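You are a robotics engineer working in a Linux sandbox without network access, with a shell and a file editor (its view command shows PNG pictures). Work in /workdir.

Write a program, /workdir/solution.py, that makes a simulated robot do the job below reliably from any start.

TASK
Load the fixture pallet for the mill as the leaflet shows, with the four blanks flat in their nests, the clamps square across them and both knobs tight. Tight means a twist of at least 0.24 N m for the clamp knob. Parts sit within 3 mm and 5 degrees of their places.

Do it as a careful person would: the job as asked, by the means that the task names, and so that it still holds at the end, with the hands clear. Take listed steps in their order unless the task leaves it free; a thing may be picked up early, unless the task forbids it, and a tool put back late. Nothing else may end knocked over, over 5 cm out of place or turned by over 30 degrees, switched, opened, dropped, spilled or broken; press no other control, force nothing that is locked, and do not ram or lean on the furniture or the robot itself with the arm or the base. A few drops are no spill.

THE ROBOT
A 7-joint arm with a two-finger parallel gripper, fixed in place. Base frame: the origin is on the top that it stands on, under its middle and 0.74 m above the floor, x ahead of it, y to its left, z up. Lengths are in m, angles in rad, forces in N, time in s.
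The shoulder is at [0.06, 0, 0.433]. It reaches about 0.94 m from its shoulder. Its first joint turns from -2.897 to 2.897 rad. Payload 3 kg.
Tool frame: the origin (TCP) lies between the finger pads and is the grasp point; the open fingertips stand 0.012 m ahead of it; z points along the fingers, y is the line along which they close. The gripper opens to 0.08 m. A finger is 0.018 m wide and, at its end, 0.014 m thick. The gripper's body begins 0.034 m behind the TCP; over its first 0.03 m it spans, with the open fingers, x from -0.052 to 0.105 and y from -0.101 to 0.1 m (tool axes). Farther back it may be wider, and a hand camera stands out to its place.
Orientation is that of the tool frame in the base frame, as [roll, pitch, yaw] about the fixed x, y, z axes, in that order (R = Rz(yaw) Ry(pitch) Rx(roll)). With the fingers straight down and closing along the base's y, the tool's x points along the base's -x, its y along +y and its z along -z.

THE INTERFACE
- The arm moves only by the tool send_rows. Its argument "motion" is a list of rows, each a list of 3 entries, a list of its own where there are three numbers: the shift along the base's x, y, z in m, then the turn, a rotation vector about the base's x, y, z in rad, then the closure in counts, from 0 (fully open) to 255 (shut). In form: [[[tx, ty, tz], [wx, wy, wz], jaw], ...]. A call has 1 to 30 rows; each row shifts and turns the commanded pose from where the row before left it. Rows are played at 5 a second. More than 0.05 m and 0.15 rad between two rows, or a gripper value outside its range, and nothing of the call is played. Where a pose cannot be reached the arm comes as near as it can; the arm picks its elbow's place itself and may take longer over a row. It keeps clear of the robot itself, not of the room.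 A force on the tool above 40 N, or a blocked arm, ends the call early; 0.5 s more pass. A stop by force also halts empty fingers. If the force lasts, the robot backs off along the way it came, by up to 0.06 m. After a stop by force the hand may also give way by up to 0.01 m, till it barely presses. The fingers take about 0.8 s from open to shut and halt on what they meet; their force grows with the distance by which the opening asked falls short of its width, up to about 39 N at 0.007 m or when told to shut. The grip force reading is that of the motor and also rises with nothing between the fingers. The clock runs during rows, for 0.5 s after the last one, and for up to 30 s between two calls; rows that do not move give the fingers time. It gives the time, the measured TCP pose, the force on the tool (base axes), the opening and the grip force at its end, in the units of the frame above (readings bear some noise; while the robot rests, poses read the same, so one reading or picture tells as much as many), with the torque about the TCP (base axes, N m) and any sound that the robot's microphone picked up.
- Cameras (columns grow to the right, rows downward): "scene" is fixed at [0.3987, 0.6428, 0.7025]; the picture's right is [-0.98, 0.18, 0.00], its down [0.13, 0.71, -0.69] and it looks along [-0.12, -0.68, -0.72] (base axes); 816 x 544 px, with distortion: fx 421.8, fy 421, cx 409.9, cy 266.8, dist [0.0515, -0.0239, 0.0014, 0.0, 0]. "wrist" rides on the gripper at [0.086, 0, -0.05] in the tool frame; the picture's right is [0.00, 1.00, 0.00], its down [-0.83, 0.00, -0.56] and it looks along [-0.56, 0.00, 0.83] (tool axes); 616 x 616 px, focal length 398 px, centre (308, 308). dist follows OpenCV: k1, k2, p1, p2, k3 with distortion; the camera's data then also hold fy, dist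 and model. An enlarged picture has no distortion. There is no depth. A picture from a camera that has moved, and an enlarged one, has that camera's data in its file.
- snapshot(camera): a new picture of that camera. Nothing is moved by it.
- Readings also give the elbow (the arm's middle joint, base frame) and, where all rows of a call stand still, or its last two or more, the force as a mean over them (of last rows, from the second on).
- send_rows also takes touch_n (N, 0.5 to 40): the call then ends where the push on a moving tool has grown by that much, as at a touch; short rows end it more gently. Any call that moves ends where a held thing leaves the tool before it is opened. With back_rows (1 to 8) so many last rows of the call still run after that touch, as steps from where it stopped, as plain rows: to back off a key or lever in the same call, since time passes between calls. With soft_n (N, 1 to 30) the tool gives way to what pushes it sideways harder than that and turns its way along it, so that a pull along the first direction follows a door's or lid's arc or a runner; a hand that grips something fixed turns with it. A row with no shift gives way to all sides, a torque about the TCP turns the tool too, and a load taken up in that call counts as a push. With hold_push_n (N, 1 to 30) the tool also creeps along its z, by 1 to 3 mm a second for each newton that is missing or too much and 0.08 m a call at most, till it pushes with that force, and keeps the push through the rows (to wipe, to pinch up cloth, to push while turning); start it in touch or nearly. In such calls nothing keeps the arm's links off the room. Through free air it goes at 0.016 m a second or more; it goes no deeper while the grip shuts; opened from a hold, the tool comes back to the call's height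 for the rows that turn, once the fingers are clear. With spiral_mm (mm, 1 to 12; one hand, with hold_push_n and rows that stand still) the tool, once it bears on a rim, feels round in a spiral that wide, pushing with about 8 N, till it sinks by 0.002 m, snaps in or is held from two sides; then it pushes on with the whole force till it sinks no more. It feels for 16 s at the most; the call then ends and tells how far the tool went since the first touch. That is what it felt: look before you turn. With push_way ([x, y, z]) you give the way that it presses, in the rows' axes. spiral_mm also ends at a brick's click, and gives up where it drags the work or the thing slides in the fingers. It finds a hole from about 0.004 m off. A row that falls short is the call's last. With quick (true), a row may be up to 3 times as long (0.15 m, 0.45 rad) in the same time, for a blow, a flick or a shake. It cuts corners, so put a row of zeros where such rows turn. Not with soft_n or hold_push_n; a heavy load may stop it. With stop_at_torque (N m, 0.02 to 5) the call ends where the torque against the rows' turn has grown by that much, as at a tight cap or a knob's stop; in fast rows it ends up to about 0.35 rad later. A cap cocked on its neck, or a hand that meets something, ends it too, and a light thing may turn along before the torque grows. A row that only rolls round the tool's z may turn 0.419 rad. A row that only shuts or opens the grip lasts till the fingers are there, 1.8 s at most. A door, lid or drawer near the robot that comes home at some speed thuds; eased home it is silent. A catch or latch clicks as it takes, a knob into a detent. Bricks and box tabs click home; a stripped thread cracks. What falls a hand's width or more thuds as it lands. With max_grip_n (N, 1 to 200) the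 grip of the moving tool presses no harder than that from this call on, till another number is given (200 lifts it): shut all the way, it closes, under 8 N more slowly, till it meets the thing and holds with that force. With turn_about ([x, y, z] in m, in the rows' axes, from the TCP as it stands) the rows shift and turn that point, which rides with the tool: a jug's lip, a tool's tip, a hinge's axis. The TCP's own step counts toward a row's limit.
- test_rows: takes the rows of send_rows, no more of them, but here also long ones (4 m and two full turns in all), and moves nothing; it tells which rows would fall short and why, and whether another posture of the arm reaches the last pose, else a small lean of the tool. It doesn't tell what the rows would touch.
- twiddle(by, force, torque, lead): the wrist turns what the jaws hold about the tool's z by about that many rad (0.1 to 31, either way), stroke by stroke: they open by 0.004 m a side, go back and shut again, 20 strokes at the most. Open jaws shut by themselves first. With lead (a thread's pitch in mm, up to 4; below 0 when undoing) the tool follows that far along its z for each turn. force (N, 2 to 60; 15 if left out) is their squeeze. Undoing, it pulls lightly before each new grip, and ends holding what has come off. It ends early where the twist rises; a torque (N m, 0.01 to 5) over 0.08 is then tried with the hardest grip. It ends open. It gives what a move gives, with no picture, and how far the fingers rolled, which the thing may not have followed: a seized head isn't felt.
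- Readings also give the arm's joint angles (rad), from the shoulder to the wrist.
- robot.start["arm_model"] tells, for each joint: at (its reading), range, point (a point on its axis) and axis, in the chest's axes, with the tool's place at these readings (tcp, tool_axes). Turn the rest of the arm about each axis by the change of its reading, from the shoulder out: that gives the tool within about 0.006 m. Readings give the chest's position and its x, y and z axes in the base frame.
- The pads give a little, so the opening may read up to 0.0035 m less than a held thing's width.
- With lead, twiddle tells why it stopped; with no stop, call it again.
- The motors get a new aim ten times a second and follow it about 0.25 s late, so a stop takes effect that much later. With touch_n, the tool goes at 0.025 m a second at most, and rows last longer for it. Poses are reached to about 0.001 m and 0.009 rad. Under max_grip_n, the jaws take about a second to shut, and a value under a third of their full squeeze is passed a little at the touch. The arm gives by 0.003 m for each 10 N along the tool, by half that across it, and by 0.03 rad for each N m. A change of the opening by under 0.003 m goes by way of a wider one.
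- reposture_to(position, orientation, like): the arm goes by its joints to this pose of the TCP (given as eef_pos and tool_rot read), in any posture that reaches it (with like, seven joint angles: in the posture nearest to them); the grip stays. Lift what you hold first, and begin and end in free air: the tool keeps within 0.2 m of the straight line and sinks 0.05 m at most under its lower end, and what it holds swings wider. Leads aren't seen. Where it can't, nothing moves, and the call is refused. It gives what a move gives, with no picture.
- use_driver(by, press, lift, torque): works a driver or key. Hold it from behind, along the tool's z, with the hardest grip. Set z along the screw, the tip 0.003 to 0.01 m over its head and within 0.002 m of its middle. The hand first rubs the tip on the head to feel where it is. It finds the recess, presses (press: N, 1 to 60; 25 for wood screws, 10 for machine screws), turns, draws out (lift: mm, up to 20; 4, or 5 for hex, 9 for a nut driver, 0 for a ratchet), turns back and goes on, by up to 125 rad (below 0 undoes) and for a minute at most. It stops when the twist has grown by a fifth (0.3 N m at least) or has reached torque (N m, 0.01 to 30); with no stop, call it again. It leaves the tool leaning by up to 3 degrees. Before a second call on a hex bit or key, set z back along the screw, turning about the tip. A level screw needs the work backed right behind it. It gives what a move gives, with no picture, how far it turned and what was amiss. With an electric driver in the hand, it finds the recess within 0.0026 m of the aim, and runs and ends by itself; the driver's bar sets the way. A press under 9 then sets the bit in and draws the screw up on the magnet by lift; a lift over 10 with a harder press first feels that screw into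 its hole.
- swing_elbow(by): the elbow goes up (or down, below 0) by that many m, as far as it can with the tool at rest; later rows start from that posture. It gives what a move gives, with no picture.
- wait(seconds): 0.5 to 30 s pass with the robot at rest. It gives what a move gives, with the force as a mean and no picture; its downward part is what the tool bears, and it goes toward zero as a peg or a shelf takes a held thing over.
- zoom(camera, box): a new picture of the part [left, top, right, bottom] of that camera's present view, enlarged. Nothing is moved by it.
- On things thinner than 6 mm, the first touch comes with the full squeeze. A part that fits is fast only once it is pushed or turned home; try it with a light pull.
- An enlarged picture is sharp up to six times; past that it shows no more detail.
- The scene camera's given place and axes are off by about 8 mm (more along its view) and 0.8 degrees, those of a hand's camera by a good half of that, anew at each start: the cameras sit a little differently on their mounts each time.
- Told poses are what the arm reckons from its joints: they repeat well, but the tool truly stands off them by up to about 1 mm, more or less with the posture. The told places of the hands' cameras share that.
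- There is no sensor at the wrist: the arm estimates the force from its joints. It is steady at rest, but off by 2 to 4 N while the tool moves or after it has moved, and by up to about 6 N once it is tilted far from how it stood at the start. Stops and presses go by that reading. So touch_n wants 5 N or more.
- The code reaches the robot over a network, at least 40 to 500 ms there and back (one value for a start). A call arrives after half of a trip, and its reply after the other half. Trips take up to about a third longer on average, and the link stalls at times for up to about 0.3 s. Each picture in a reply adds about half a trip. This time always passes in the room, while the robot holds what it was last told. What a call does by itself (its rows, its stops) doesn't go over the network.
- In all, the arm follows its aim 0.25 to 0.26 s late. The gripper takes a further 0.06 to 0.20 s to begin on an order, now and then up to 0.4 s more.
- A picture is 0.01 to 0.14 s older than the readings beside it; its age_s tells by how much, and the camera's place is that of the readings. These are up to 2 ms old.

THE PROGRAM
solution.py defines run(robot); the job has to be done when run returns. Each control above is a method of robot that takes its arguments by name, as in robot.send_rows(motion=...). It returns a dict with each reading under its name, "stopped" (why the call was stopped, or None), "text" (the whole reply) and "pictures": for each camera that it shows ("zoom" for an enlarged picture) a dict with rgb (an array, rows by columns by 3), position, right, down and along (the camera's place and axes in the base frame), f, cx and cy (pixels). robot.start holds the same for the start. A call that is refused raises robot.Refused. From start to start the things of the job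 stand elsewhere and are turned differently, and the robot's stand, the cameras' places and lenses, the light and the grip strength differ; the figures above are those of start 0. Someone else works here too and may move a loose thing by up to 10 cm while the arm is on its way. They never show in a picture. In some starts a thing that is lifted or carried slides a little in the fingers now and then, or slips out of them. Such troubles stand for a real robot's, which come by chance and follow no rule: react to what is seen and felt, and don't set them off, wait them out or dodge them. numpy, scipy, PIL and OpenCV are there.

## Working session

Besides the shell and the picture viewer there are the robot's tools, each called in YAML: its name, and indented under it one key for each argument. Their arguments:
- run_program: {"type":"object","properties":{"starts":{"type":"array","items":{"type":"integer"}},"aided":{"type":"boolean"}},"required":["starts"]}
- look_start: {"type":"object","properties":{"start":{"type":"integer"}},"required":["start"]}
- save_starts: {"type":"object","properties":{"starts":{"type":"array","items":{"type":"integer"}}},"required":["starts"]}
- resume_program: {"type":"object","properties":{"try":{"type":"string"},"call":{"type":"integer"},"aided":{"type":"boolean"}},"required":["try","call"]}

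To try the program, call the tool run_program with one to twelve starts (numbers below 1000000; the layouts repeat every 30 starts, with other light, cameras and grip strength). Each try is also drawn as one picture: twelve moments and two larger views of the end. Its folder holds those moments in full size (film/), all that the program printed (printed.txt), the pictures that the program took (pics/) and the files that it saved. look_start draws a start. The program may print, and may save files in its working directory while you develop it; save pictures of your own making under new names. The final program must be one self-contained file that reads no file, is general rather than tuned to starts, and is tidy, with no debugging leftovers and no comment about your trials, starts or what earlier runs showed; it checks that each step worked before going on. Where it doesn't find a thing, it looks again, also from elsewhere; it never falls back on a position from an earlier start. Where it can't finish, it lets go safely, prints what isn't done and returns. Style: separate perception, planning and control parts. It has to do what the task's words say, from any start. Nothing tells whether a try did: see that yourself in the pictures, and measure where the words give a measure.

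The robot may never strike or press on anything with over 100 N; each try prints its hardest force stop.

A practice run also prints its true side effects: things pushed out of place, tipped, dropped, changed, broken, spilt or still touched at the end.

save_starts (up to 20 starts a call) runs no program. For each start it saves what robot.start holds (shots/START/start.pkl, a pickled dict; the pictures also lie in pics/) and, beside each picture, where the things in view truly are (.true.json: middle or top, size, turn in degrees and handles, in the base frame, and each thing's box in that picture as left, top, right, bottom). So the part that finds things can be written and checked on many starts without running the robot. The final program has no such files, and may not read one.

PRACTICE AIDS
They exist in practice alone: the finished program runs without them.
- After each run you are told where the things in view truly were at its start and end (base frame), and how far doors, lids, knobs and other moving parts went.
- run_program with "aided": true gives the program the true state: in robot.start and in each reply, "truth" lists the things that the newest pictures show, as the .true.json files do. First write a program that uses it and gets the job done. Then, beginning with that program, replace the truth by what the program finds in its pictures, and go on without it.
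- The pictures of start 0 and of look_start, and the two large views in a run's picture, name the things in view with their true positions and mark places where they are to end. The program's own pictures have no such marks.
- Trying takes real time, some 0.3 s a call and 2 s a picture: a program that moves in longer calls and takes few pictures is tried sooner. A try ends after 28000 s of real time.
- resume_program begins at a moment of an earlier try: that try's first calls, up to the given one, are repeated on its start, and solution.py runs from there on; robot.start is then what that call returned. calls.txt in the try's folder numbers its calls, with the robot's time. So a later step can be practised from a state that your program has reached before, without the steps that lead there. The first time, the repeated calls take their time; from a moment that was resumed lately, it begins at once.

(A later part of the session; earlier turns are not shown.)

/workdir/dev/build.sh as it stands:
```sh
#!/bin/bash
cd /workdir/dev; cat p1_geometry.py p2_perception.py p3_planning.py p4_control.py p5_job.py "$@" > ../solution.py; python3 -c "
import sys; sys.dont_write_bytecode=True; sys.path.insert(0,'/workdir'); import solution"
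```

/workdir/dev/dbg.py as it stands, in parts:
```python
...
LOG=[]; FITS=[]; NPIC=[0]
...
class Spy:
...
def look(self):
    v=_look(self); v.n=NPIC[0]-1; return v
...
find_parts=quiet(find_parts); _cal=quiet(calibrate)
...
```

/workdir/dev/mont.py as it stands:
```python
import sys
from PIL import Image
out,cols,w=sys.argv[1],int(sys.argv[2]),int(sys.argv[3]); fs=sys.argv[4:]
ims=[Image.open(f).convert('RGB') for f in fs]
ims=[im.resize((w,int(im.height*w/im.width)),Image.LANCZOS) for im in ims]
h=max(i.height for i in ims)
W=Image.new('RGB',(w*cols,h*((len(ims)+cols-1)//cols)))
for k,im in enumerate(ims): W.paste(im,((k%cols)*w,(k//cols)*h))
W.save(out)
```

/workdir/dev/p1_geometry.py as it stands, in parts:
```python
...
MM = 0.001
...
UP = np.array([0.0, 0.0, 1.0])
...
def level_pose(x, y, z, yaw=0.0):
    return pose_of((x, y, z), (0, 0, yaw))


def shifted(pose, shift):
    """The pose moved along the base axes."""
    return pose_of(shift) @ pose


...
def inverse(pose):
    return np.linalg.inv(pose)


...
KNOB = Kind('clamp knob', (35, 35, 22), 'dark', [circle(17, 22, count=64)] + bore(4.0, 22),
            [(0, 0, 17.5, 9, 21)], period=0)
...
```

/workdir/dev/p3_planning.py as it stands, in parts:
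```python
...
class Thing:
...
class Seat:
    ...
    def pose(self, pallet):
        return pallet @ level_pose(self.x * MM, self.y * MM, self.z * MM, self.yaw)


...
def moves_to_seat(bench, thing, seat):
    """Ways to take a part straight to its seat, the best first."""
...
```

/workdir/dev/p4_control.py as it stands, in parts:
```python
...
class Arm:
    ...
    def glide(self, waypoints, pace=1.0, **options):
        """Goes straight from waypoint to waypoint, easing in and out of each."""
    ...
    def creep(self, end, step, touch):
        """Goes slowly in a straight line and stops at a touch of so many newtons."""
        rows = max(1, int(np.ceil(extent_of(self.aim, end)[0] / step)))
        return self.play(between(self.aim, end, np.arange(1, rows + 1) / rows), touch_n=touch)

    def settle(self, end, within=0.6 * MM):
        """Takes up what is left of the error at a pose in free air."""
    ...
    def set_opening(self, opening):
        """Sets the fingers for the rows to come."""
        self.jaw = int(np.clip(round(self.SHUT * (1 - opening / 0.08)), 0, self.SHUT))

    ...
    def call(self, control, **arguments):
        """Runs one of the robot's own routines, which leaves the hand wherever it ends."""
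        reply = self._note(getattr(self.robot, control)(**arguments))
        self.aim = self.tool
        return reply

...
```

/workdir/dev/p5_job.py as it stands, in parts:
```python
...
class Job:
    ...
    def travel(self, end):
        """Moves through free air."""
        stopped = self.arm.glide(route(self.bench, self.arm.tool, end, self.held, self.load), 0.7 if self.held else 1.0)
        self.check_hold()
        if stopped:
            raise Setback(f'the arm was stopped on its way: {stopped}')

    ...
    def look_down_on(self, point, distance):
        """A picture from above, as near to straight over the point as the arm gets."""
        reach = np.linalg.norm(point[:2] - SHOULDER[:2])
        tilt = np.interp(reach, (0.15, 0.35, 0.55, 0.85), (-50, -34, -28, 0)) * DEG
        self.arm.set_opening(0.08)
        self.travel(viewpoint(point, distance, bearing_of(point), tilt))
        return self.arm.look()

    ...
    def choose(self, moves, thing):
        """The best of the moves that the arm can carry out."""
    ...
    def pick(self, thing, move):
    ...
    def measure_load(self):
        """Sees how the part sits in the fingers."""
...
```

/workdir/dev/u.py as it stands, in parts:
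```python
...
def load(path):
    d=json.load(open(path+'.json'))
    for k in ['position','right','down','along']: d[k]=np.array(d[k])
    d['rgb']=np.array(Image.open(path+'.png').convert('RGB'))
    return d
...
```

run_program:
  starts: [0]

```text
start 0: the program ran to its end; ended at 497 s after 248 calls; force stops 0; side effects: none; picture: runs/008_start0/film.png
truly, at the start (base frame, m): nest bar middle [0.418, 0.021, 0.009], turned -45.0 degrees; nest bar middle [0.475, -0.134, 0.009], turned 139.0 degrees; bar blank middle [0.758, 0.452, 0.018], turned -155.0 degrees; bar blank middle [0.785, 0.394, 0.018], turned -155.0 degrees; bar blank middle [0.812, 0.336, 0.018], turned -155.0 degrees; bar blank middle [0.839, 0.278, 0.018], turned -155.0 degrees; dowel pin middle [0.542, 0.341, 0.019], turned -161.0 degrees; dowel pin middle [0.504, 0.328, 0.019], turned -161.0 degrees; dowel pin middle [0.467, 0.315, 0.019], turned -161.0 degrees; dowel pin middle [0.429, 0.301, 0.019], turned -161.0 degrees; setting post middle [0.401, 0.231, 0.019], turned -112.0 degrees; bridge clamp middle [0.24, 0.152, 0.007], turned -144.0 degrees; thrust collar middle [0.429, 0.17, 0.005], turned -150.0 degrees; bridge clamp middle [0.277, -0.068, 0.007], turned -112.0 degrees; thrust collar middle [0.357, 0.164, 0.005], turned -143.0 degrees; clamp knob middle [0.32, 0.024, 0.011], turned -163.0 degrees
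truly, at the end (base frame, m): nest bar middle [0.521, 0.186, 0.029], turned 45.0 degrees; nest bar middle [0.624, 0.083, 0.029], turned -135.0 degrees; bar blank middle [0.557, 0.094, 0.036], turned 135.0 degrees; bar blank middle [0.518, 0.05, 0.036], turned 136.0 degrees; bar blank middle [0.6, 0.163, 0.038], turned 135.0 degrees; bar blank middle [0.642, 0.204, 0.038], turned 135.0 degrees; dowel pin middle [0.613, 0.278, 0.02], turned -168.0 degrees; dowel pin middle [0.716, 0.175, 0.02], turned 179.0 degrees; setting post middle [0.573, 0.135, 0.031], turned -127.0 degrees; bridge clamp middle [0.524, 0.086, 0.047], turned 45.0 degrees; thrust collar middle [0.359, 0.238, 0.005], turned -150.0 degrees; bridge clamp middle [0.622, 0.183, 0.051], turned -135.0 degrees; thrust collar middle [0.622, 0.184, 0.063], turned -131.0 degrees; clamp knob middle [0.391, -0.2, 0.011], turned -105.0 degrees; fixture pallet middle [0.573, 0.134, 0.038], turned -135.0 degrees; dowel stand middle [0.486, 0.321, 0.007], turned -161.0 degrees
: 10} [523.9  85.9  60.7] F [3.8, -1.9, -1.4] M [0.2, 0.21, -0.14] w23.8 []
      [224] t457 send_rows {'touch_n': 10} [524.1  85.5  58.4] F [0.1, 0.7, 2.5] M [0.11, -0.03, -0.21] w23.8 []
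   left [ 0.13  0.22 -2.92]
    fit #48 bridge clamp d [-0.16 -0.66 -4.64] [ 0.   -0.    0.02] s0.71 n127
== thrust collar 69.0 0 call 227 cpu 44
  pick (356.6 164.3 -0.5; 0.0 lean 0.0) hold [ 0.   0.  14.5] turn 1 tilt 0 open 32 cost 0.7 put turn 27
    fit #49 thrust collar d [-0.27  0.13  0.  ] [ 0.  0. -0.] s0.58 n151
      [232] t469 send_rows {'touch_n': 8} [356.7 164.3  13.4] F [0.8, -0.5, -0.1] M [0.28, -0.17, -0.08] w31.6 []
    held w20.3 load [ 0.22  0.31 14.02] F [ 1.7 -2.2 -2.2] q [ 0.53  0.62 -0.07  2.73 -0.18 -0.2   0.14]
    fit #50 thrust collar d [-1.07 -0.03 -2.51] [ 0.    0.16 -0.  ] s0.76 n101
    fit #50 pallet d [ 0.08  0.37 -0.  ] [0. 0. 0.] s0.69 n80
      [239] t482 send_rows {'touch_n': 10} [622.6 183.9  91.3] F [0.9, -1.9, -1.8] M [0.32, 0.08, -0.17] w20.0 ["stopped in row 8: the force on the tool changed by as much as was asked; the commanded pose now lies on the row's line, as far along as the tool got"]
   left [ 0.15  0.16 17.28]
    fit #51 thrust collar d [-0.41  0.55  1.01] [ 0.  0. -0.] s0.67 n122
== thrust collar -69.0 0 call 242 cpu 45
  pick (429.2 170.2 -0.5; 0.0 lean 0.0) hold [ 0.   0.  14.5] turn -55 tilt 0 open 32 cost 1.3 put turn 35
    fit #52 thrust collar d [-0.01  0.35  0.  ] [-0. -0. -0.] s0.64 n151
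      [247] t495 send_rows {'touch_n': 8} [429.  170.5  14.4] F [1.1, -1.0, -0.8] M [0.09, 0.0, 0.0] w31.9 []
Traceback (most recent call last):
  File "solution.py", line 1161, in run
    try: _run(Spy(robot))
         ~~~~^^^^^^^^^^^^
  File "solution.py", line 1095, in run
    job.fit_part(seat)
    ~~~~~~~~~~~~^^^^^^
  File "solution.py", line 1153, in g
    fn(self,*a,**k); return old(self,*a,**k)
                            ~~~^^^^^^^^^^^^^
  File "solution.py", line 1084, in fit_part
    self.pick(thing, move)
    ~~~~~~~~~^^^^^^^^^^^^^
  File "solution.py", line 1148, in g
    r=old(self,*a,**k); fn(self,r,*a,**k); return r
  File "solution.py", line 1153, in g
    fn(self,*a,**k); return old(self,*a,**k)
                            ~~~^^^^^^^^^^^^^
  File "solution.py", line 1027, in pick
    self.check_hold()
    ~~~~~~~~~~~~~~~^^
  File "solution.py", line 937, in check_hold
    raise Setback(f'the {self.held.kind.name} is not in the fingers')
<run_path>.Setback: the thrust collar is not in the fingers

END cpu 46
```

```bash
cd /workdir; awk '/== blank -98/,/== thrust collar -69/' runs/008_start0/printed.txt | sed 's/; the commanded pose now.*//; s/the force on the tool changed by as much as was asked/touch/' | cut -c1-200;  P=$(ls runs/008_start0/pics/*.png | grep -v /000_); set -- $P; python3 dev/mont.py /tmp/m2.png 4 400 ${@:32:22}
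```

```text
== blank -98.0 0 call 130 cpu 38
  pick (767.6 385.8 11.5; 25.0 lean 0.0) hold [-28.    0.   16.5] turn -4 tilt 11 open 44 cost 4.7 put turn -56
    fit #31 blank d [ 0.08  0.25 -0.  ] [-0.   -0.    0.11] s0.46 n170
      [135] t277 send_rows {'touch_n': 8} [742.4 373.7  27.6] F [1.5, -0.6, -0.1] M [0.14, -0.12, -0.08] w44.4 []
    held w37.7 load [-24.49   0.14  21.95] F [ 2.5 -1.8 -4.8] q [ 0.64  1.24 -0.19  1.13  0.27  0.6  -0.06]
    fit #32 blank d [-1.43  0.02 -0.67] [-0.24 -3.01 -1.44] s0.37 n159
    fit #32 pallet d [ 0.31 -0.17 -0.  ] [-0. -0. -0.] s0.74 n134
      [141] t292 send_rows {'touch_n': 10} [483.6  82.5  47.2] F [1.3, 1.1, 1.5] M [-0.28, -0.14, -0.09] w37.7 []
   left [-0.77 -0.12 -3.15]
    fit #33 blank d [-3.38 -1.58 -2.1 ] [-0.   -0.    2.47] s0.35 n146
== blank -40.0 0 call 144 cpu 40
  pick (740.3 443.6 11.5; 25.7 lean 0.0) hold [-28.     0.    17.02] turn -8 tilt 16 open 44 cost 5.9 put turn -60
    fit #34 blank d [ 0.14 -0.24 -0.  ] [-0.   -0.   -0.64] s0.41 n170
      [149] t305 send_rows {'touch_n': 8} [715.3 431.4  27.9] F [-0.9, -1.7, -1.4] M [0.24, -0.36, -0.03] w43.5 []
    held w37.7 load [-22.25   0.01  23.57] F [ 0.4  1.2 -3.5] q [ 0.71  1.24 -0.17  1.18  0.21  0.48  0.07]
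    fit #35 blank d [1.77 1.04 0.45] [ 0.08 -1.18  0.88] s0.43 n120
    fit #35 pallet d [ 0.34 -0.26  0.  ] [ 0. -0. -0.] s0.62 n51
      [155] t319 send_rows {'touch_n': 10} [523.8 126.6  46.2] F [2.7, 0.3, 1.6] M [-0.18, -0.18, 0.11] w37.7 []
   left [ 0.54  0.27 -2.05]
    fit #36 blank d [ 3.12 -0.66  2.71] [ 0.   -0.    1.28] s0.40 n170
== blank 40.0 0 call 158 cpu 41
  pick (810.8 336.1 11.5; 25.0 lean 0.0) hold [-36.     0.    17.02] turn 1 tilt 16 open 44 cost 5.5 put turn -65
    fit #37 blank d [ 1.43 -0.35 -0.  ] [-0.  -0.   0.1] s0.56 n170
      [165] t334 send_rows {'touch_n': 8} [779.3 321.1  28.4] F [0.9, -1.9, 1.1] M [0.24, -0.03, -0.01] w43.5 []
    held w37.7 load [-30.2   -0.07  26.35] F [ 1.9 -2.6 -5.8] q [ 0.48  1.24 -0.09  1.16  0.16  0.47 -0.1 ]
    fit #38 blank d [ 1.21  0.25 -0.62] [-0.14 -0.04 -0.14] s0.71 n110
    fit #38 pallet d [-0.51 -0.36 -0.  ] [ 0.  0. -0.] s0.61 n108
      [171] t349 send_rows {'touch_n': 10} [574.2 188.5  48.7] F [-1.2, -2.0, -1.1] M [-0.01, -0.34, 0.13] w37.7 ["stopped in row 11: touch
   left [ 0.02 -0.38 -0.44]
    fit #39 blank d [-0.78 -0.1  -0.51] [-0.   -0.   -0.04] s0.83 n146
== blank 98.0 0 call 174 cpu 42
  pick (838.0 278.4 11.5; 25.0 lean 0.0) hold [-36.     0.    17.02] turn 6 tilt 16 open 44 cost 6.6 put turn -67
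    fit #40 blank d [ 1.51 -0.23 -0.  ] [ 0.  0. -0.] s0.50 n170
      [182] t364 send_rows {'touch_n': 8} [806.7 264.4  28.4] F [2.0, -1.9, 0.7] M [0.21, -0.04, -0.13] w43.5 []
    held w37.7 load [-29.57  -0.93  26.31] F [ 0.8 -0.6 -4.7] q [ 0.36  1.25 -0.04  1.13  0.12  0.49 -0.18]
    fit #41 blank d [ 0.59  0.87 -0.59] [-0.04 -0.14 -0.33] s0.69 n112
    fit #41 pallet d [ 0.2 -0.3  0. ] [ 0. -0. -0.] s0.72 n123
      [188] t379 send_rows {'touch_n': 10} [616.7 229.   48.8] F [0.2, -0.5, 2.0] M [0.1, -0.11, -0.15] w37.7 ["stopped in row 11: touch
   left [ 0.6   0.04 -0.57]
    fit #42 blank d [-0.04  0.03 -0.07] [ 0.   -0.   -0.17] s0.79 n146
== bridge clamp 69.0 0 call 191 cpu 43
  pick (276.5 -68.6 -0.5; 68.4 lean 0.0) hold [ 0.  0. 15.] turn 86 tilt 0 open 34 cost 2.6 put turn 27
    fit #43 bridge clamp d [0.17 0.16 0.  ] [-0.   -0.   -0.03] s0.81 n166
      [197] t394 send_rows {'touch_n': 8} [276.3 -68.2  14.6] F [1.8, 0.2, 0.8] M [0.1, 0.07, -0.07] w33.6 []
    held w23.8 load [ 0.14 -0.13 15.02] F [ 1.2 -0.6 -3.1] q [ 0.82  0.76 -0.58  2.76  2.19  0.49 -3.06]
    fit #44 bridge clamp d [ 0.27  0.44 -0.13] [-0.08  0.06 -0.35] s0.78 n131
    fit #44 pallet d [-0.17 -0.3  -0.  ] [-0.  0.  0.] s0.69 n59
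      [206] t415 send_rows {'touch_n': 10} [621.6 182.7  58.7] F [-0.4, 0.5, 1.6] M [0.04, -0.1, -0.11] w23.8 []
      [207] t417 send_rows {'touch_n': 10} [621.5 182.6  58.7] F [-0.4, -0.3, 0.3] M [0.08, -0.04, -0.08] w23.8 ["stopped in row 3: touch
   left [ 0.06 -0.13  0.07]
    fit #45 bridge clamp d [ 0.19  0.03 -0.24] [ 0.    0.   -0.11] s0.78 n135
== bridge clamp -69.0 0 call 210 cpu 43
  pick (239.0 152.2 -0.5; 36.4 lean 0.0) hold [ 0.  0. 15.] turn 176 tilt 0 open 34 cost 3.1 put turn 35
    fit #46 bridge clamp d [ 0.81 -0.44  0.  ] [-0.    0.   -0.18] s0.81 n166
      [216] t434 send_rows {'touch_n': 8} [239.7 152.9  14.7] F [1.1, 0.4, -1.9] M [0.18, -0.02, -0.03] w33.6 []
    held w23.8 load [-0.18  0.65 15.32] F [ 2.8  0.  -2.3] q [-0.06  0.66  0.36  2.69 -2.25  0.28 -1.28]
    fit #47 bridge clamp d [ 0.17  0.36 -2.52] [-0.02  0.    0.24] s0.73 n131
    fit #47 pallet d [ 0.08  0.01 -0.  ] [-0. -0.  0.] s0.86 n123
      [223] t456 send_rows {'touch_n': 10} [523.9  85.9  60.7] F [3.8, -1.9, -1.4] M [0.2, 0.21, -0.14] w23.8 []
      [224] t457 send_rows {'touch_n': 10} [524.1  85.5  58.4] F [0.1, 0.7, 2.5] M [0.11, -0.03, -0.21] w23.8 []
   left [ 0.13  0.22 -2.92]
    fit #48 bridge clamp d [-0.16 -0.66 -4.64] [ 0.   -0.    0.02] s0.71 n127
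== thrust collar 69.0 0 call 227 cpu 44
  pick (356.6 164.3 -0.5; 0.0 lean 0.0) hold [ 0.   0.  14.5] turn 1 tilt 0 open 32 cost 0.7 put turn 27
    fit #49 thrust collar d [-0.27  0.13  0.  ] [ 0.  0. -0.] s0.58 n151
      [232] t469 send_rows {'touch_n': 8} [356.7 164.3  13.4] F [0.8, -0.5, -0.1] M [0.28, -0.17, -0.08] w31.6 []
    held w20.3 load [ 0.22  0.31 14.02] F [ 1.7 -2.2 -2.2] q [ 0.53  0.62 -0.07  2.73 -0.18 -0.2   0.14]
    fit #50 thrust collar d [-1.07 -0.03 -2.51] [ 0.    0.16 -0.  ] s0.76 n101
    fit #50 pallet d [ 0.08  0.37 -0.  ] [0. 0. 0.] s0.69 n80
      [239] t482 send_rows {'touch_n': 10} [622.6 183.9  91.3] F [0.9, -1.9, -1.8] M [0.32, 0.08, -0.17] w20.0 ["stopped in row 8: touch
   left [ 0.15  0.16 17.28]
    fit #51 thrust collar d [-0.41  0.55  1.01] [ 0.  0. -0.] s0.67 n122
== thrust collar -69.0 0 call 242 cpu 45
```

View /tmp/m2.png

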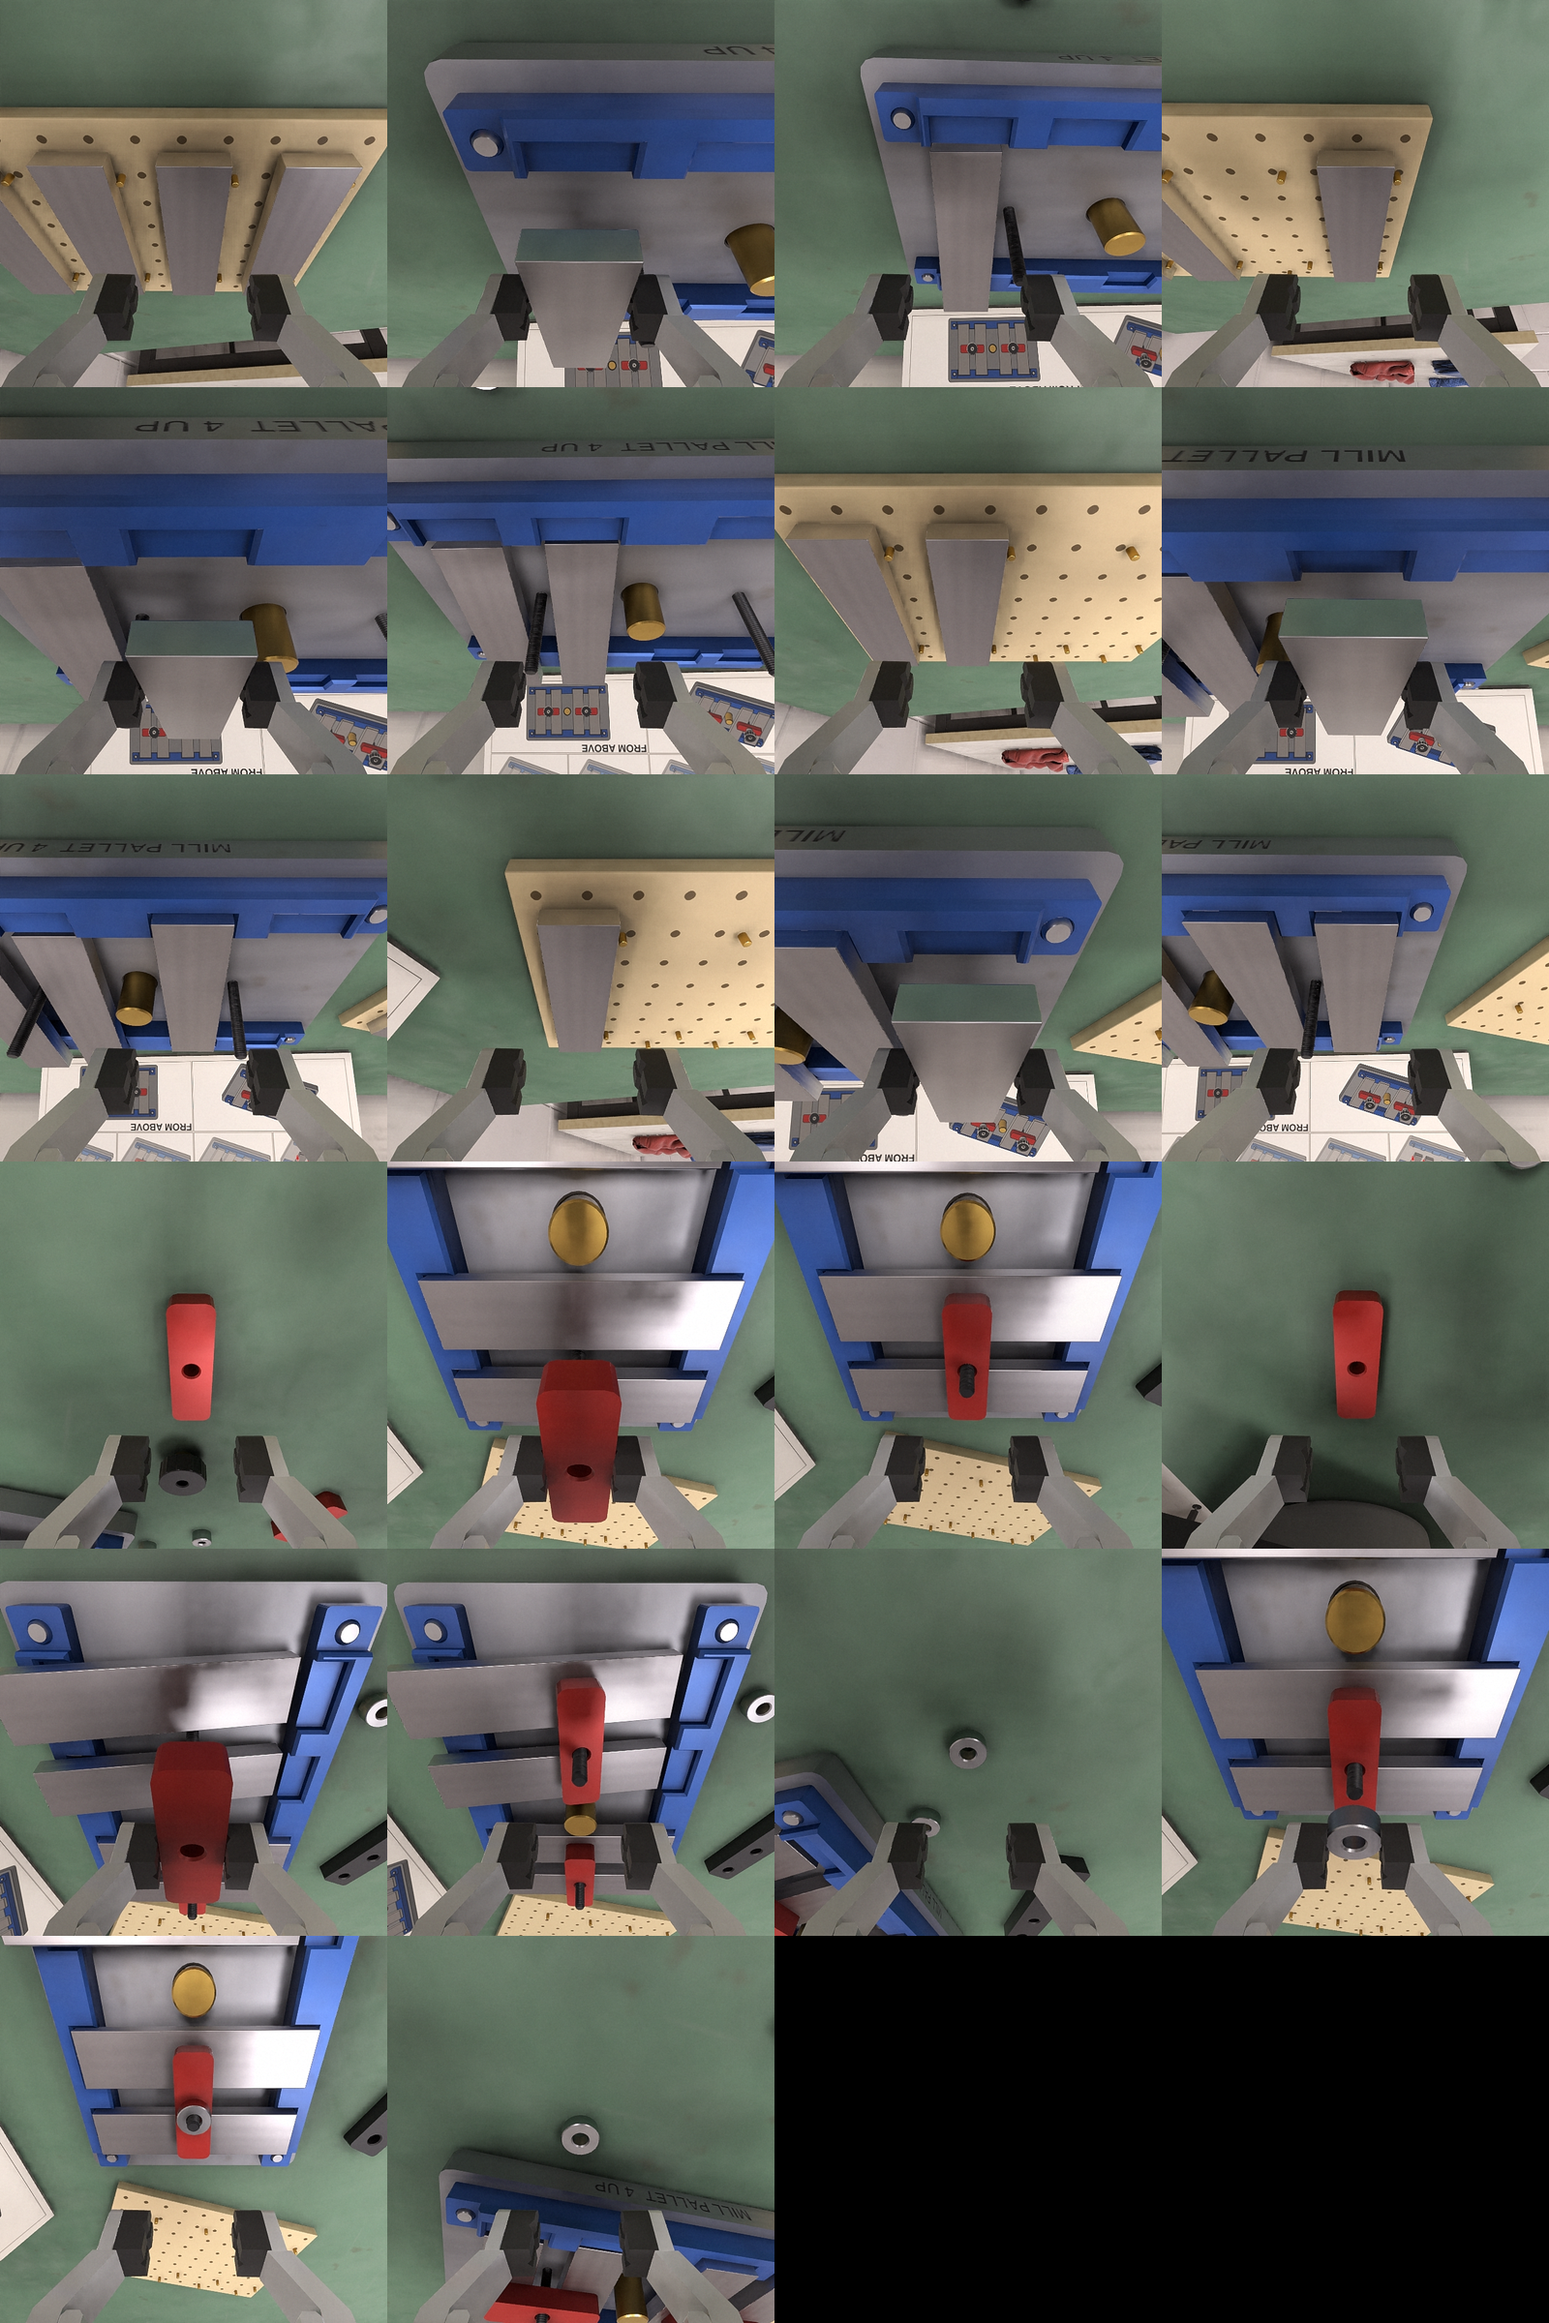

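```bash
cd /workdir; tail -22 runs/008_start0/calls.txt | cut -c1-150; head -1 runs/008_start0/printed.txt; cd dev; cat > /tmp/exp.py <<'E'

def run(robot):
    try: exp(Spy(robot))
    except Exception: print(traceback.format_exc())
    finally: pickle.dump(LOG,open('log.pkl','wb')); pickle.dump(FITS,open('fits.pkl','wb'))
def exp(robot):
    job=Job(robot); b=job.bench; arm=job.arm
    arm.camera.mount=np.array(MOUNT); arm.camera.mat=np.array(MAT)
    b.pallet=np.array(PAL)
    knob=Thing(KNOB,level_pose(0.391,-0.1995,b.level)); b.things.append(knob)
    seat=job.seats[-2]
    for s in job.seats[:-2]: b.things.append(Thing(s.kind,s.pose(b.pallet),True))
    arm.jaw=150
    move=job.choose(moves_to_seat(b,knob,seat),knob)
    job.pick(knob,move)
    goal=move.goal; lead_in=0.008
    job.travel(shifted(goal,(lead_in+0.018)*UP)@inverse(job.load))
    job.measure_load()
    home=goal@inverse(job.load); entry=shifted(home,(lead_in+3*MM)*UP)
    arm.glide([entry],0.3); arm.settle(entry)
    arm.creep(shifted(home,-2*MM*UP),0.7*MM,7)
    print('left',(arm.tool[:3,3]-home[:3,3])/MM)
    arm.look()
    for k in range(4):
        r=arm.call('twiddle',by=31,lead=1.25,torque=0.32)
        print({k:v for k,v in r.items() if k not in('pictures','text','joint angles','elbow','chest position','chest axes')})
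        print('left',(arm.tool[:3,3]-home[:3,3])/MM)
        arm.look()
    arm.set_opening(0.06)
    arm.glide([shifted(arm.aim,0.06*UP)],0.4); arm.look()
E
python3 - <<'E'
import pickle
f=pickle.load(open('/workdir/runs/008_start0/fits.pkl','rb'))
p=[x for x in f if x['kind']=='pallet'][-1]
open('/tmp/exp.py','a').write(f"MOUNT={p['mount'].tolist()}\nMAT={p['mat'].tolist()}\nPAL={p['guess'].tolist()}\n")
E
./build.sh dbg.py /tmp/exp.py
```

```text
227 460.6 s snapshot
228 461.8 s test_rows
229 465.6 s send_rows
230 465.7 s snapshot
231 467.8 s send_rows
232 469.3 s send_rows
233 470.7 s send_rows
234 472.9 s send_rows
235 477.6 s send_rows
236 477.7 s snapshot
237 479.0 s send_rows
238 480.0 s send_rows
239 482.2 s send_rows
240 483.6 s send_rows
241 485.8 s send_rows
242 485.8 s snapshot
243 486.7 s test_rows
244 491.5 s send_rows
245 491.5 s snapshot
246 493.6 s send_rows
247 495.2 s send_rows
248 496.7 s send_rows
calibrated (572.6 134.3 -0.5; 45.0 lean 0.0) misfit 0.44 [ 1.12 -0.06  1.06] [-2.01 -5.02 -3.59] 7
```

resume_program:
  try: "008_start0"
  call: 242

```text
start 0: the program ran to its end; ended at 491 s after 3 calls; force stops 0; side effects: none; picture: runs/009_start0/film.png
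truly, at the start (base frame, m): nest bar middle [0.418, 0.021, 0.009], turned -45.0 degrees; nest bar middle [0.475, -0.134, 0.009], turned 139.0 degrees; bar blank middle [0.758, 0.452, 0.018], turned -155.0 degrees; bar blank middle [0.785, 0.394, 0.018], turned -155.0 degrees; bar blank middle [0.812, 0.336, 0.018], turned -155.0 degrees; bar blank middle [0.839, 0.278, 0.018], turned -155.0 degrees; dowel pin middle [0.542, 0.341, 0.019], turned -161.0 degrees; dowel pin middle [0.504, 0.328, 0.019], turned -161.0 degrees; dowel pin middle [0.467, 0.315, 0.019], turned -161.0 degrees; dowel pin middle [0.429, 0.301, 0.019], turned -161.0 degrees; setting post middle [0.401, 0.231, 0.019], turned -112.0 degrees; bridge clamp middle [0.24, 0.152, 0.007], turned -144.0 degrees; thrust collar middle [0.429, 0.17, 0.005], turned -150.0 degrees; bridge clamp middle [0.277, -0.068, 0.007], turned -112.0 degrees; thrust collar middle [0.357, 0.164, 0.005], turned -143.0 degrees; clamp knob middle [0.32, 0.024, 0.011], turned -163.0 degrees
truly, at the end (base frame, m): nest bar middle [0.521, 0.186, 0.029], turned 45.0 degrees; nest bar middle [0.624, 0.083, 0.029], turned -135.0 degrees; bar blank middle [0.557, 0.094, 0.036], turned 135.0 degrees; bar blank middle [0.518, 0.05, 0.036], turned 136.0 degrees; bar blank middle [0.6, 0.163, 0.038], turned 135.0 degrees; bar blank middle [0.642, 0.204, 0.038], turned 135.0 degrees; dowel pin middle [0.613, 0.278, 0.02], turned -168.0 degrees; dowel pin middle [0.716, 0.175, 0.02], turned 179.0 degrees; setting post middle [0.573, 0.135, 0.031], turned -127.0 degrees; bridge clamp middle [0.524, 0.086, 0.047], turned 45.0 degrees; thrust collar middle [0.429, 0.17, 0.005], turned -150.0 degrees; bridge clamp middle [0.622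, 0.183, 0.051], turned -135.0 degrees; thrust collar middle [0.622, 0.184, 0.063], turned -131.0 degrees; clamp knob middle [0.32, 0.024, 0.011], turned -163.0 degrees; clamp knob middle [0.322, -0.133, 0.011], turned -104.0 degrees; fixture pallet middle [0.573, 0.134, 0.038], turned -135.0 degrees
  pick (391.0 -199.5 -0.5; 0.0 lean 0.0) hold [ 0.  0. 19.] turn 1 tilt 0 open 45 cost 0.0 put turn -3
    fit #0 clamp knob d [-4.07 -3.53 -0.  ] [ 0. -0. -0.] s0.03 n144
Traceback (most recent call last):
  File "solution.py", line 1166, in run
    try: exp(Spy(robot))
         ~~~^^^^^^^^^^^^
  File "solution.py", line 1178, in exp
    job.pick(knob,move)
    ~~~~~~~~^^^^^^^^^^^
  File "solution.py", line 1148, in g
    r=old(self,*a,**k); fn(self,r,*a,**k); return r
  File "solution.py", line 1153, in g
    fn(self,*a,**k); return old(self,*a,**k)
                            ~~~^^^^^^^^^^^^^
  File "solution.py", line 1015, in pick
    raise Setback(f'the {kind.name} is not where it was')
<run_path>.Setback: the clamp knob is not where it was
```

```bash
cd /workdir/dev; python3 - <<'E'
s=open('/tmp/exp.py').read()
s=s.replace("    job.pick(knob,move)\n","""    try: job.pick(knob,move)
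    except Setback:
        v=job.look_down_on(knob.pose[:3,3],0.3)
        knob.pose=find_parts(v,KNOB,b.level,knob.pose[:2,3],0.13)[0].pose
        move=job.choose(moves_to_seat(b,knob,seat),knob); job.pick(knob,move)
""")
open('/tmp/exp.py','w').write(s)
E
./build.sh dbg.py /tmp/exp.py
```

```text
(no output)
```

resume_program:
  try: "008_start0"
  call: 242

```text
start 0: the program ran to its end; ended at 700 s after 27 calls; force stops 0; side effects: none; picture: runs/010_start0/film.png
truly, at the start (base frame, m): nest bar middle [0.418, 0.021, 0.009], turned -45.0 degrees; nest bar middle [0.475, -0.134, 0.009], turned 139.0 degrees; bar blank middle [0.758, 0.452, 0.018], turned -155.0 degrees; bar blank middle [0.785, 0.394, 0.018], turned -155.0 degrees; bar blank middle [0.812, 0.336, 0.018], turned -155.0 degrees; bar blank middle [0.839, 0.278, 0.018], turned -155.0 degrees; dowel pin middle [0.542, 0.341, 0.019], turned -161.0 degrees; dowel pin middle [0.504, 0.328, 0.019], turned -161.0 degrees; dowel pin middle [0.467, 0.315, 0.019], turned -161.0 degrees; dowel pin middle [0.429, 0.301, 0.019], turned -161.0 degrees; setting post middle [0.401, 0.231, 0.019], turned -112.0 degrees; bridge clamp middle [0.24, 0.152, 0.007], turned -144.0 degrees; thrust collar middle [0.429, 0.17, 0.005], turned -150.0 degrees; bridge clamp middle [0.277, -0.068, 0.007], turned -112.0 degrees; thrust collar middle [0.357, 0.164, 0.005], turned -143.0 degrees; clamp knob middle [0.32, 0.024, 0.011], turned -163.0 degrees
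truly, at the end (base frame, m): nest bar middle [0.521, 0.186, 0.029], turned 45.0 degrees; nest bar middle [0.624, 0.083, 0.029], turned -135.0 degrees; bar blank middle [0.557, 0.094, 0.036], turned 135.0 degrees; bar blank middle [0.517, 0.051, 0.036], turned 136.0 degrees; bar blank middle [0.6, 0.163, 0.038], turned 135.0 degrees; bar blank middle [0.642, 0.204, 0.038], turned 135.0 degrees; dowel pin middle [0.613, 0.278, 0.02], turned -169.0 degrees; dowel pin middle [0.716, 0.175, 0.02], turned 179.0 degrees; setting post middle [0.573, 0.135, 0.031], turned -127.0 degrees; bridge clamp middle [0.524, 0.086, 0.047], turned 45.0 degrees; thrust collar middle [0.429, 0.17, 0.005], turned -150.0 degrees; bridge clamp middle [0.622, 0.183, 0.051], turned -135.0 degrees; thrust collar middle [0.622, 0.184, 0.063], turned -131.0 degrees; clamp knob middle [0.32, 0.024, 0.011], turned -163.0 degrees; clamp knob middle [0.622, 0.183, 0.079], turned -16.0 degrees; fixture pallet middle [0.573, 0.134, 0.038], turned -135.0 degrees
0.59 n108
    fit #3 pallet d [-0.05  0.1  -0.  ] [-0.  0.  0.] s0.77 n102
      [16] t516 send_rows {'touch_n': 7} [622.9 183.   93.4] F [1.1, 1.2, 0.2] M [-0.13, 0.05, -0.11] w33.9 ["stopped in row 6: the force on the tool changed by as much as was asked; the commanded pose now lies on the row's line, as far along as the tool got"]
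left [-0.69 -0.39  7.75]
      [18] t582 twiddle {'by': 31, 'lead': 1.25, 'torque': 0.32} [621.9 182.7  90. ] F [1.4, -0.2, 0.4] M [0.12, 0.0, 0.08] w51.9 ['fingers rolled: 17.977', 'strokes: 7']
{'stopped': None, 't': 581.9, 'eef_pos': [0.6219, 0.1827, 0.09], 'tool_rot': [3.135, -0.01, 1.119], 'ft_force': [1.4, -0.2, 0.4], 'mean force': [1.1, -0.59, -0.41], 'moment': [0.12, 0.0, 0.08], 'grip_width': 0.0519, 'finger_force': 0.0, 'fingers rolled': 17.977, 'strokes': 7}
left [-1.69 -0.69  4.35]
      [20] t648 twiddle {'by': 31, 'lead': 1.25, 'torque': 0.32} [622.  183.1  86.3] F [0.2, -0.3, -1.2] M [0.21, -0.21, -0.16] w51.9 ['fingers rolled: 15.708', 'strokes: 6']
{'stopped': None, 't': 648.2, 'eef_pos': [0.622, 0.1831, 0.0863], 'tool_rot': [3.136, 0.005, 1.107], 'ft_force': [0.2, -0.3, -1.2], 'mean force': [0.29, -0.68, -1.0], 'moment': [0.21, -0.21, -0.16], 'grip_width': 0.0519, 'finger_force': 0.0, 'fingers rolled': 15.708, 'strokes': 6}
left [-1.59 -0.29  0.65]
      [22] t685 twiddle {'by': 31, 'lead': 1.25, 'torque': 0.32} [621.8 183.   85.1] F [1.7, -1.4, -1.2] M [0.25, 0.07, -0.04] w51.9 ['fingers rolled: 2.601', 'strokes: 4', 'stopped: the twist at the wrist rose to the torque asked for']
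{'stopped': 'the twist at the wrist rose to the torque asked for', 't': 685.0, 'eef_pos': [0.6218, 0.183, 0.0851], 'tool_rot': [3.14, 0.004, 2.89], 'ft_force': [1.7, -1.4, -1.2], 'mean force': [1.69, -1.75, -0.97], 'moment': [0.25, 0.07, -0.04], 'grip_width': 0.0519, 'finger_force': 0.1, 'fingers rolled': 2.601, 'strokes': 4}
left [-1.79 -0.39 -0.55]
      [24] t698 twiddle {'by': 31, 'lead': 1.25, 'torque': 0.32} [621.6 183.1  84.9] F [0.7, -1.7, -1.5] M [0.37, -0.06, -0.11] w52.2 ['fingers rolled: 0.017', 'strokes: 2', 'stopped: the twist at the wrist rose to the torque asked for']
{'stopped': 'the twist at the wrist rose to the torque asked for', 't': 698.1, 'eef_pos': [0.6216, 0.1831, 0.0849], 'tool_rot': [3.14, 0.004, 2.855], 'ft_force': [0.7, -1.7, -1.5], 'mean force': [0.71, -1.71, -1.27], 'moment': [0.37, -0.06, -0.11], 'grip_width': 0.0522, 'finger_force': 0.0, 'fingers rolled': 0.017, 'strokes': 2}
left [-1.99 -0.29 -0.75]
```

```bash
cd /workdir; head -14 runs/010_start0/printed.txt | cut -c1-200; P=$(ls runs/010_start0/pics/*.png | grep wrist); echo $P | wc -w; set -- $P; python3 dev/mont.py /tmp/m2.png 3 500 ${@: -9}; python3 - <<'E'
import pickle
for e in pickle.load(open('/workdir/runs/010_start0/log.pkl','rb')):
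    if e['tag']=='twiddle': print(e['joint angles'], e['tool_rot'])
E
```

```text
  pick (391.0 -199.5 -0.5; 0.0 lean 0.0) hold [ 0.  0. 19.] turn 1 tilt 0 open 45 cost 0.0 put turn -3
    fit #0 clamp knob d [-2.24  0.27 -0.  ] [-0.  0.  0.] s0.03 n144
  pick (320.7 -132.6 -0.5; 0.0 lean 0.0) hold [ 0.  0. 19.] turn -3 tilt 0 open 45 cost 0.1 put turn -3
    fit #2 clamp knob d [0.55 0.09 0.  ] [-0. -0. -0.] s0.41 n144
      [10] t503 send_rows {'touch_n': 8} [ 321.4 -132.8   18.2] F [2.2, -1.3, -0.4] M [0.27, -0.03, -0.09] w44.9 []
    held w33.9 load [ 0.22  0.21 18.72] F [ 0.7 -0.6 -3.1] q [-0.55  0.61  0.12  2.85  0.23 -0.32 -0.13]
    fit #3 clamp knob d [-1.88  0.05  0.54] [ 0.03 -0.41 -0.  ] s0.59 n108
    fit #3 pallet d [-0.05  0.1  -0.  ] [-0.  0.  0.] s0.77 n102
      [16] t516 send_rows {'touch_n': 7} [622.9 183.   93.4] F [1.1, 1.2, 0.2] M [-0.13, 0.05, -0.11] w33.9 ["stopped in row 6: the force on the tool changed by as much as was asked; the commanded pos
left [-0.69 -0.39  7.75]
      [18] t582 twiddle {'by': 31, 'lead': 1.25, 'torque': 0.32} [621.9 182.7  90. ] F [1.4, -0.2, 0.4] M [0.12, 0.0, 0.08] w51.9 ['fingers rolled: 17.977', 'strokes: 7']
{'stopped': None, 't': 581.9, 'eef_pos': [0.6219, 0.1827, 0.09], 'tool_rot': [3.135, -0.01, 1.119], 'ft_force': [1.4, -0.2, 0.4], 'mean force': [1.1, -0.59, -0.41], 'moment': [0.12, 0.0, 0.08], 'grip_
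left [-1.69 -0.69  4.35]
      [20] t648 twiddle {'by': 31, 'lead': 1.25, 'torque': 0.32} [622.  183.1  86.3] F [0.2, -0.3, -1.2] M [0.21, -0.21, -0.16] w51.9 ['fingers rolled: 15.708', 'strokes: 6']
11
[0.719, 0.782, -0.368, 1.974, 0.588, 0.478, 1.943] [3.135, -0.01, 1.119]
[0.735, 0.799, -0.384, 1.962, 0.586, 0.492, 1.965] [3.136, 0.005, 1.107]
[0.38, 0.74, -0.058, 1.993, 0.096, 0.407, 0.501] [3.14, 0.004, 2.89]
[0.387, 0.74, -0.065, 1.995, 0.106, 0.407, 0.531] [3.14, 0.004, 2.855]
```

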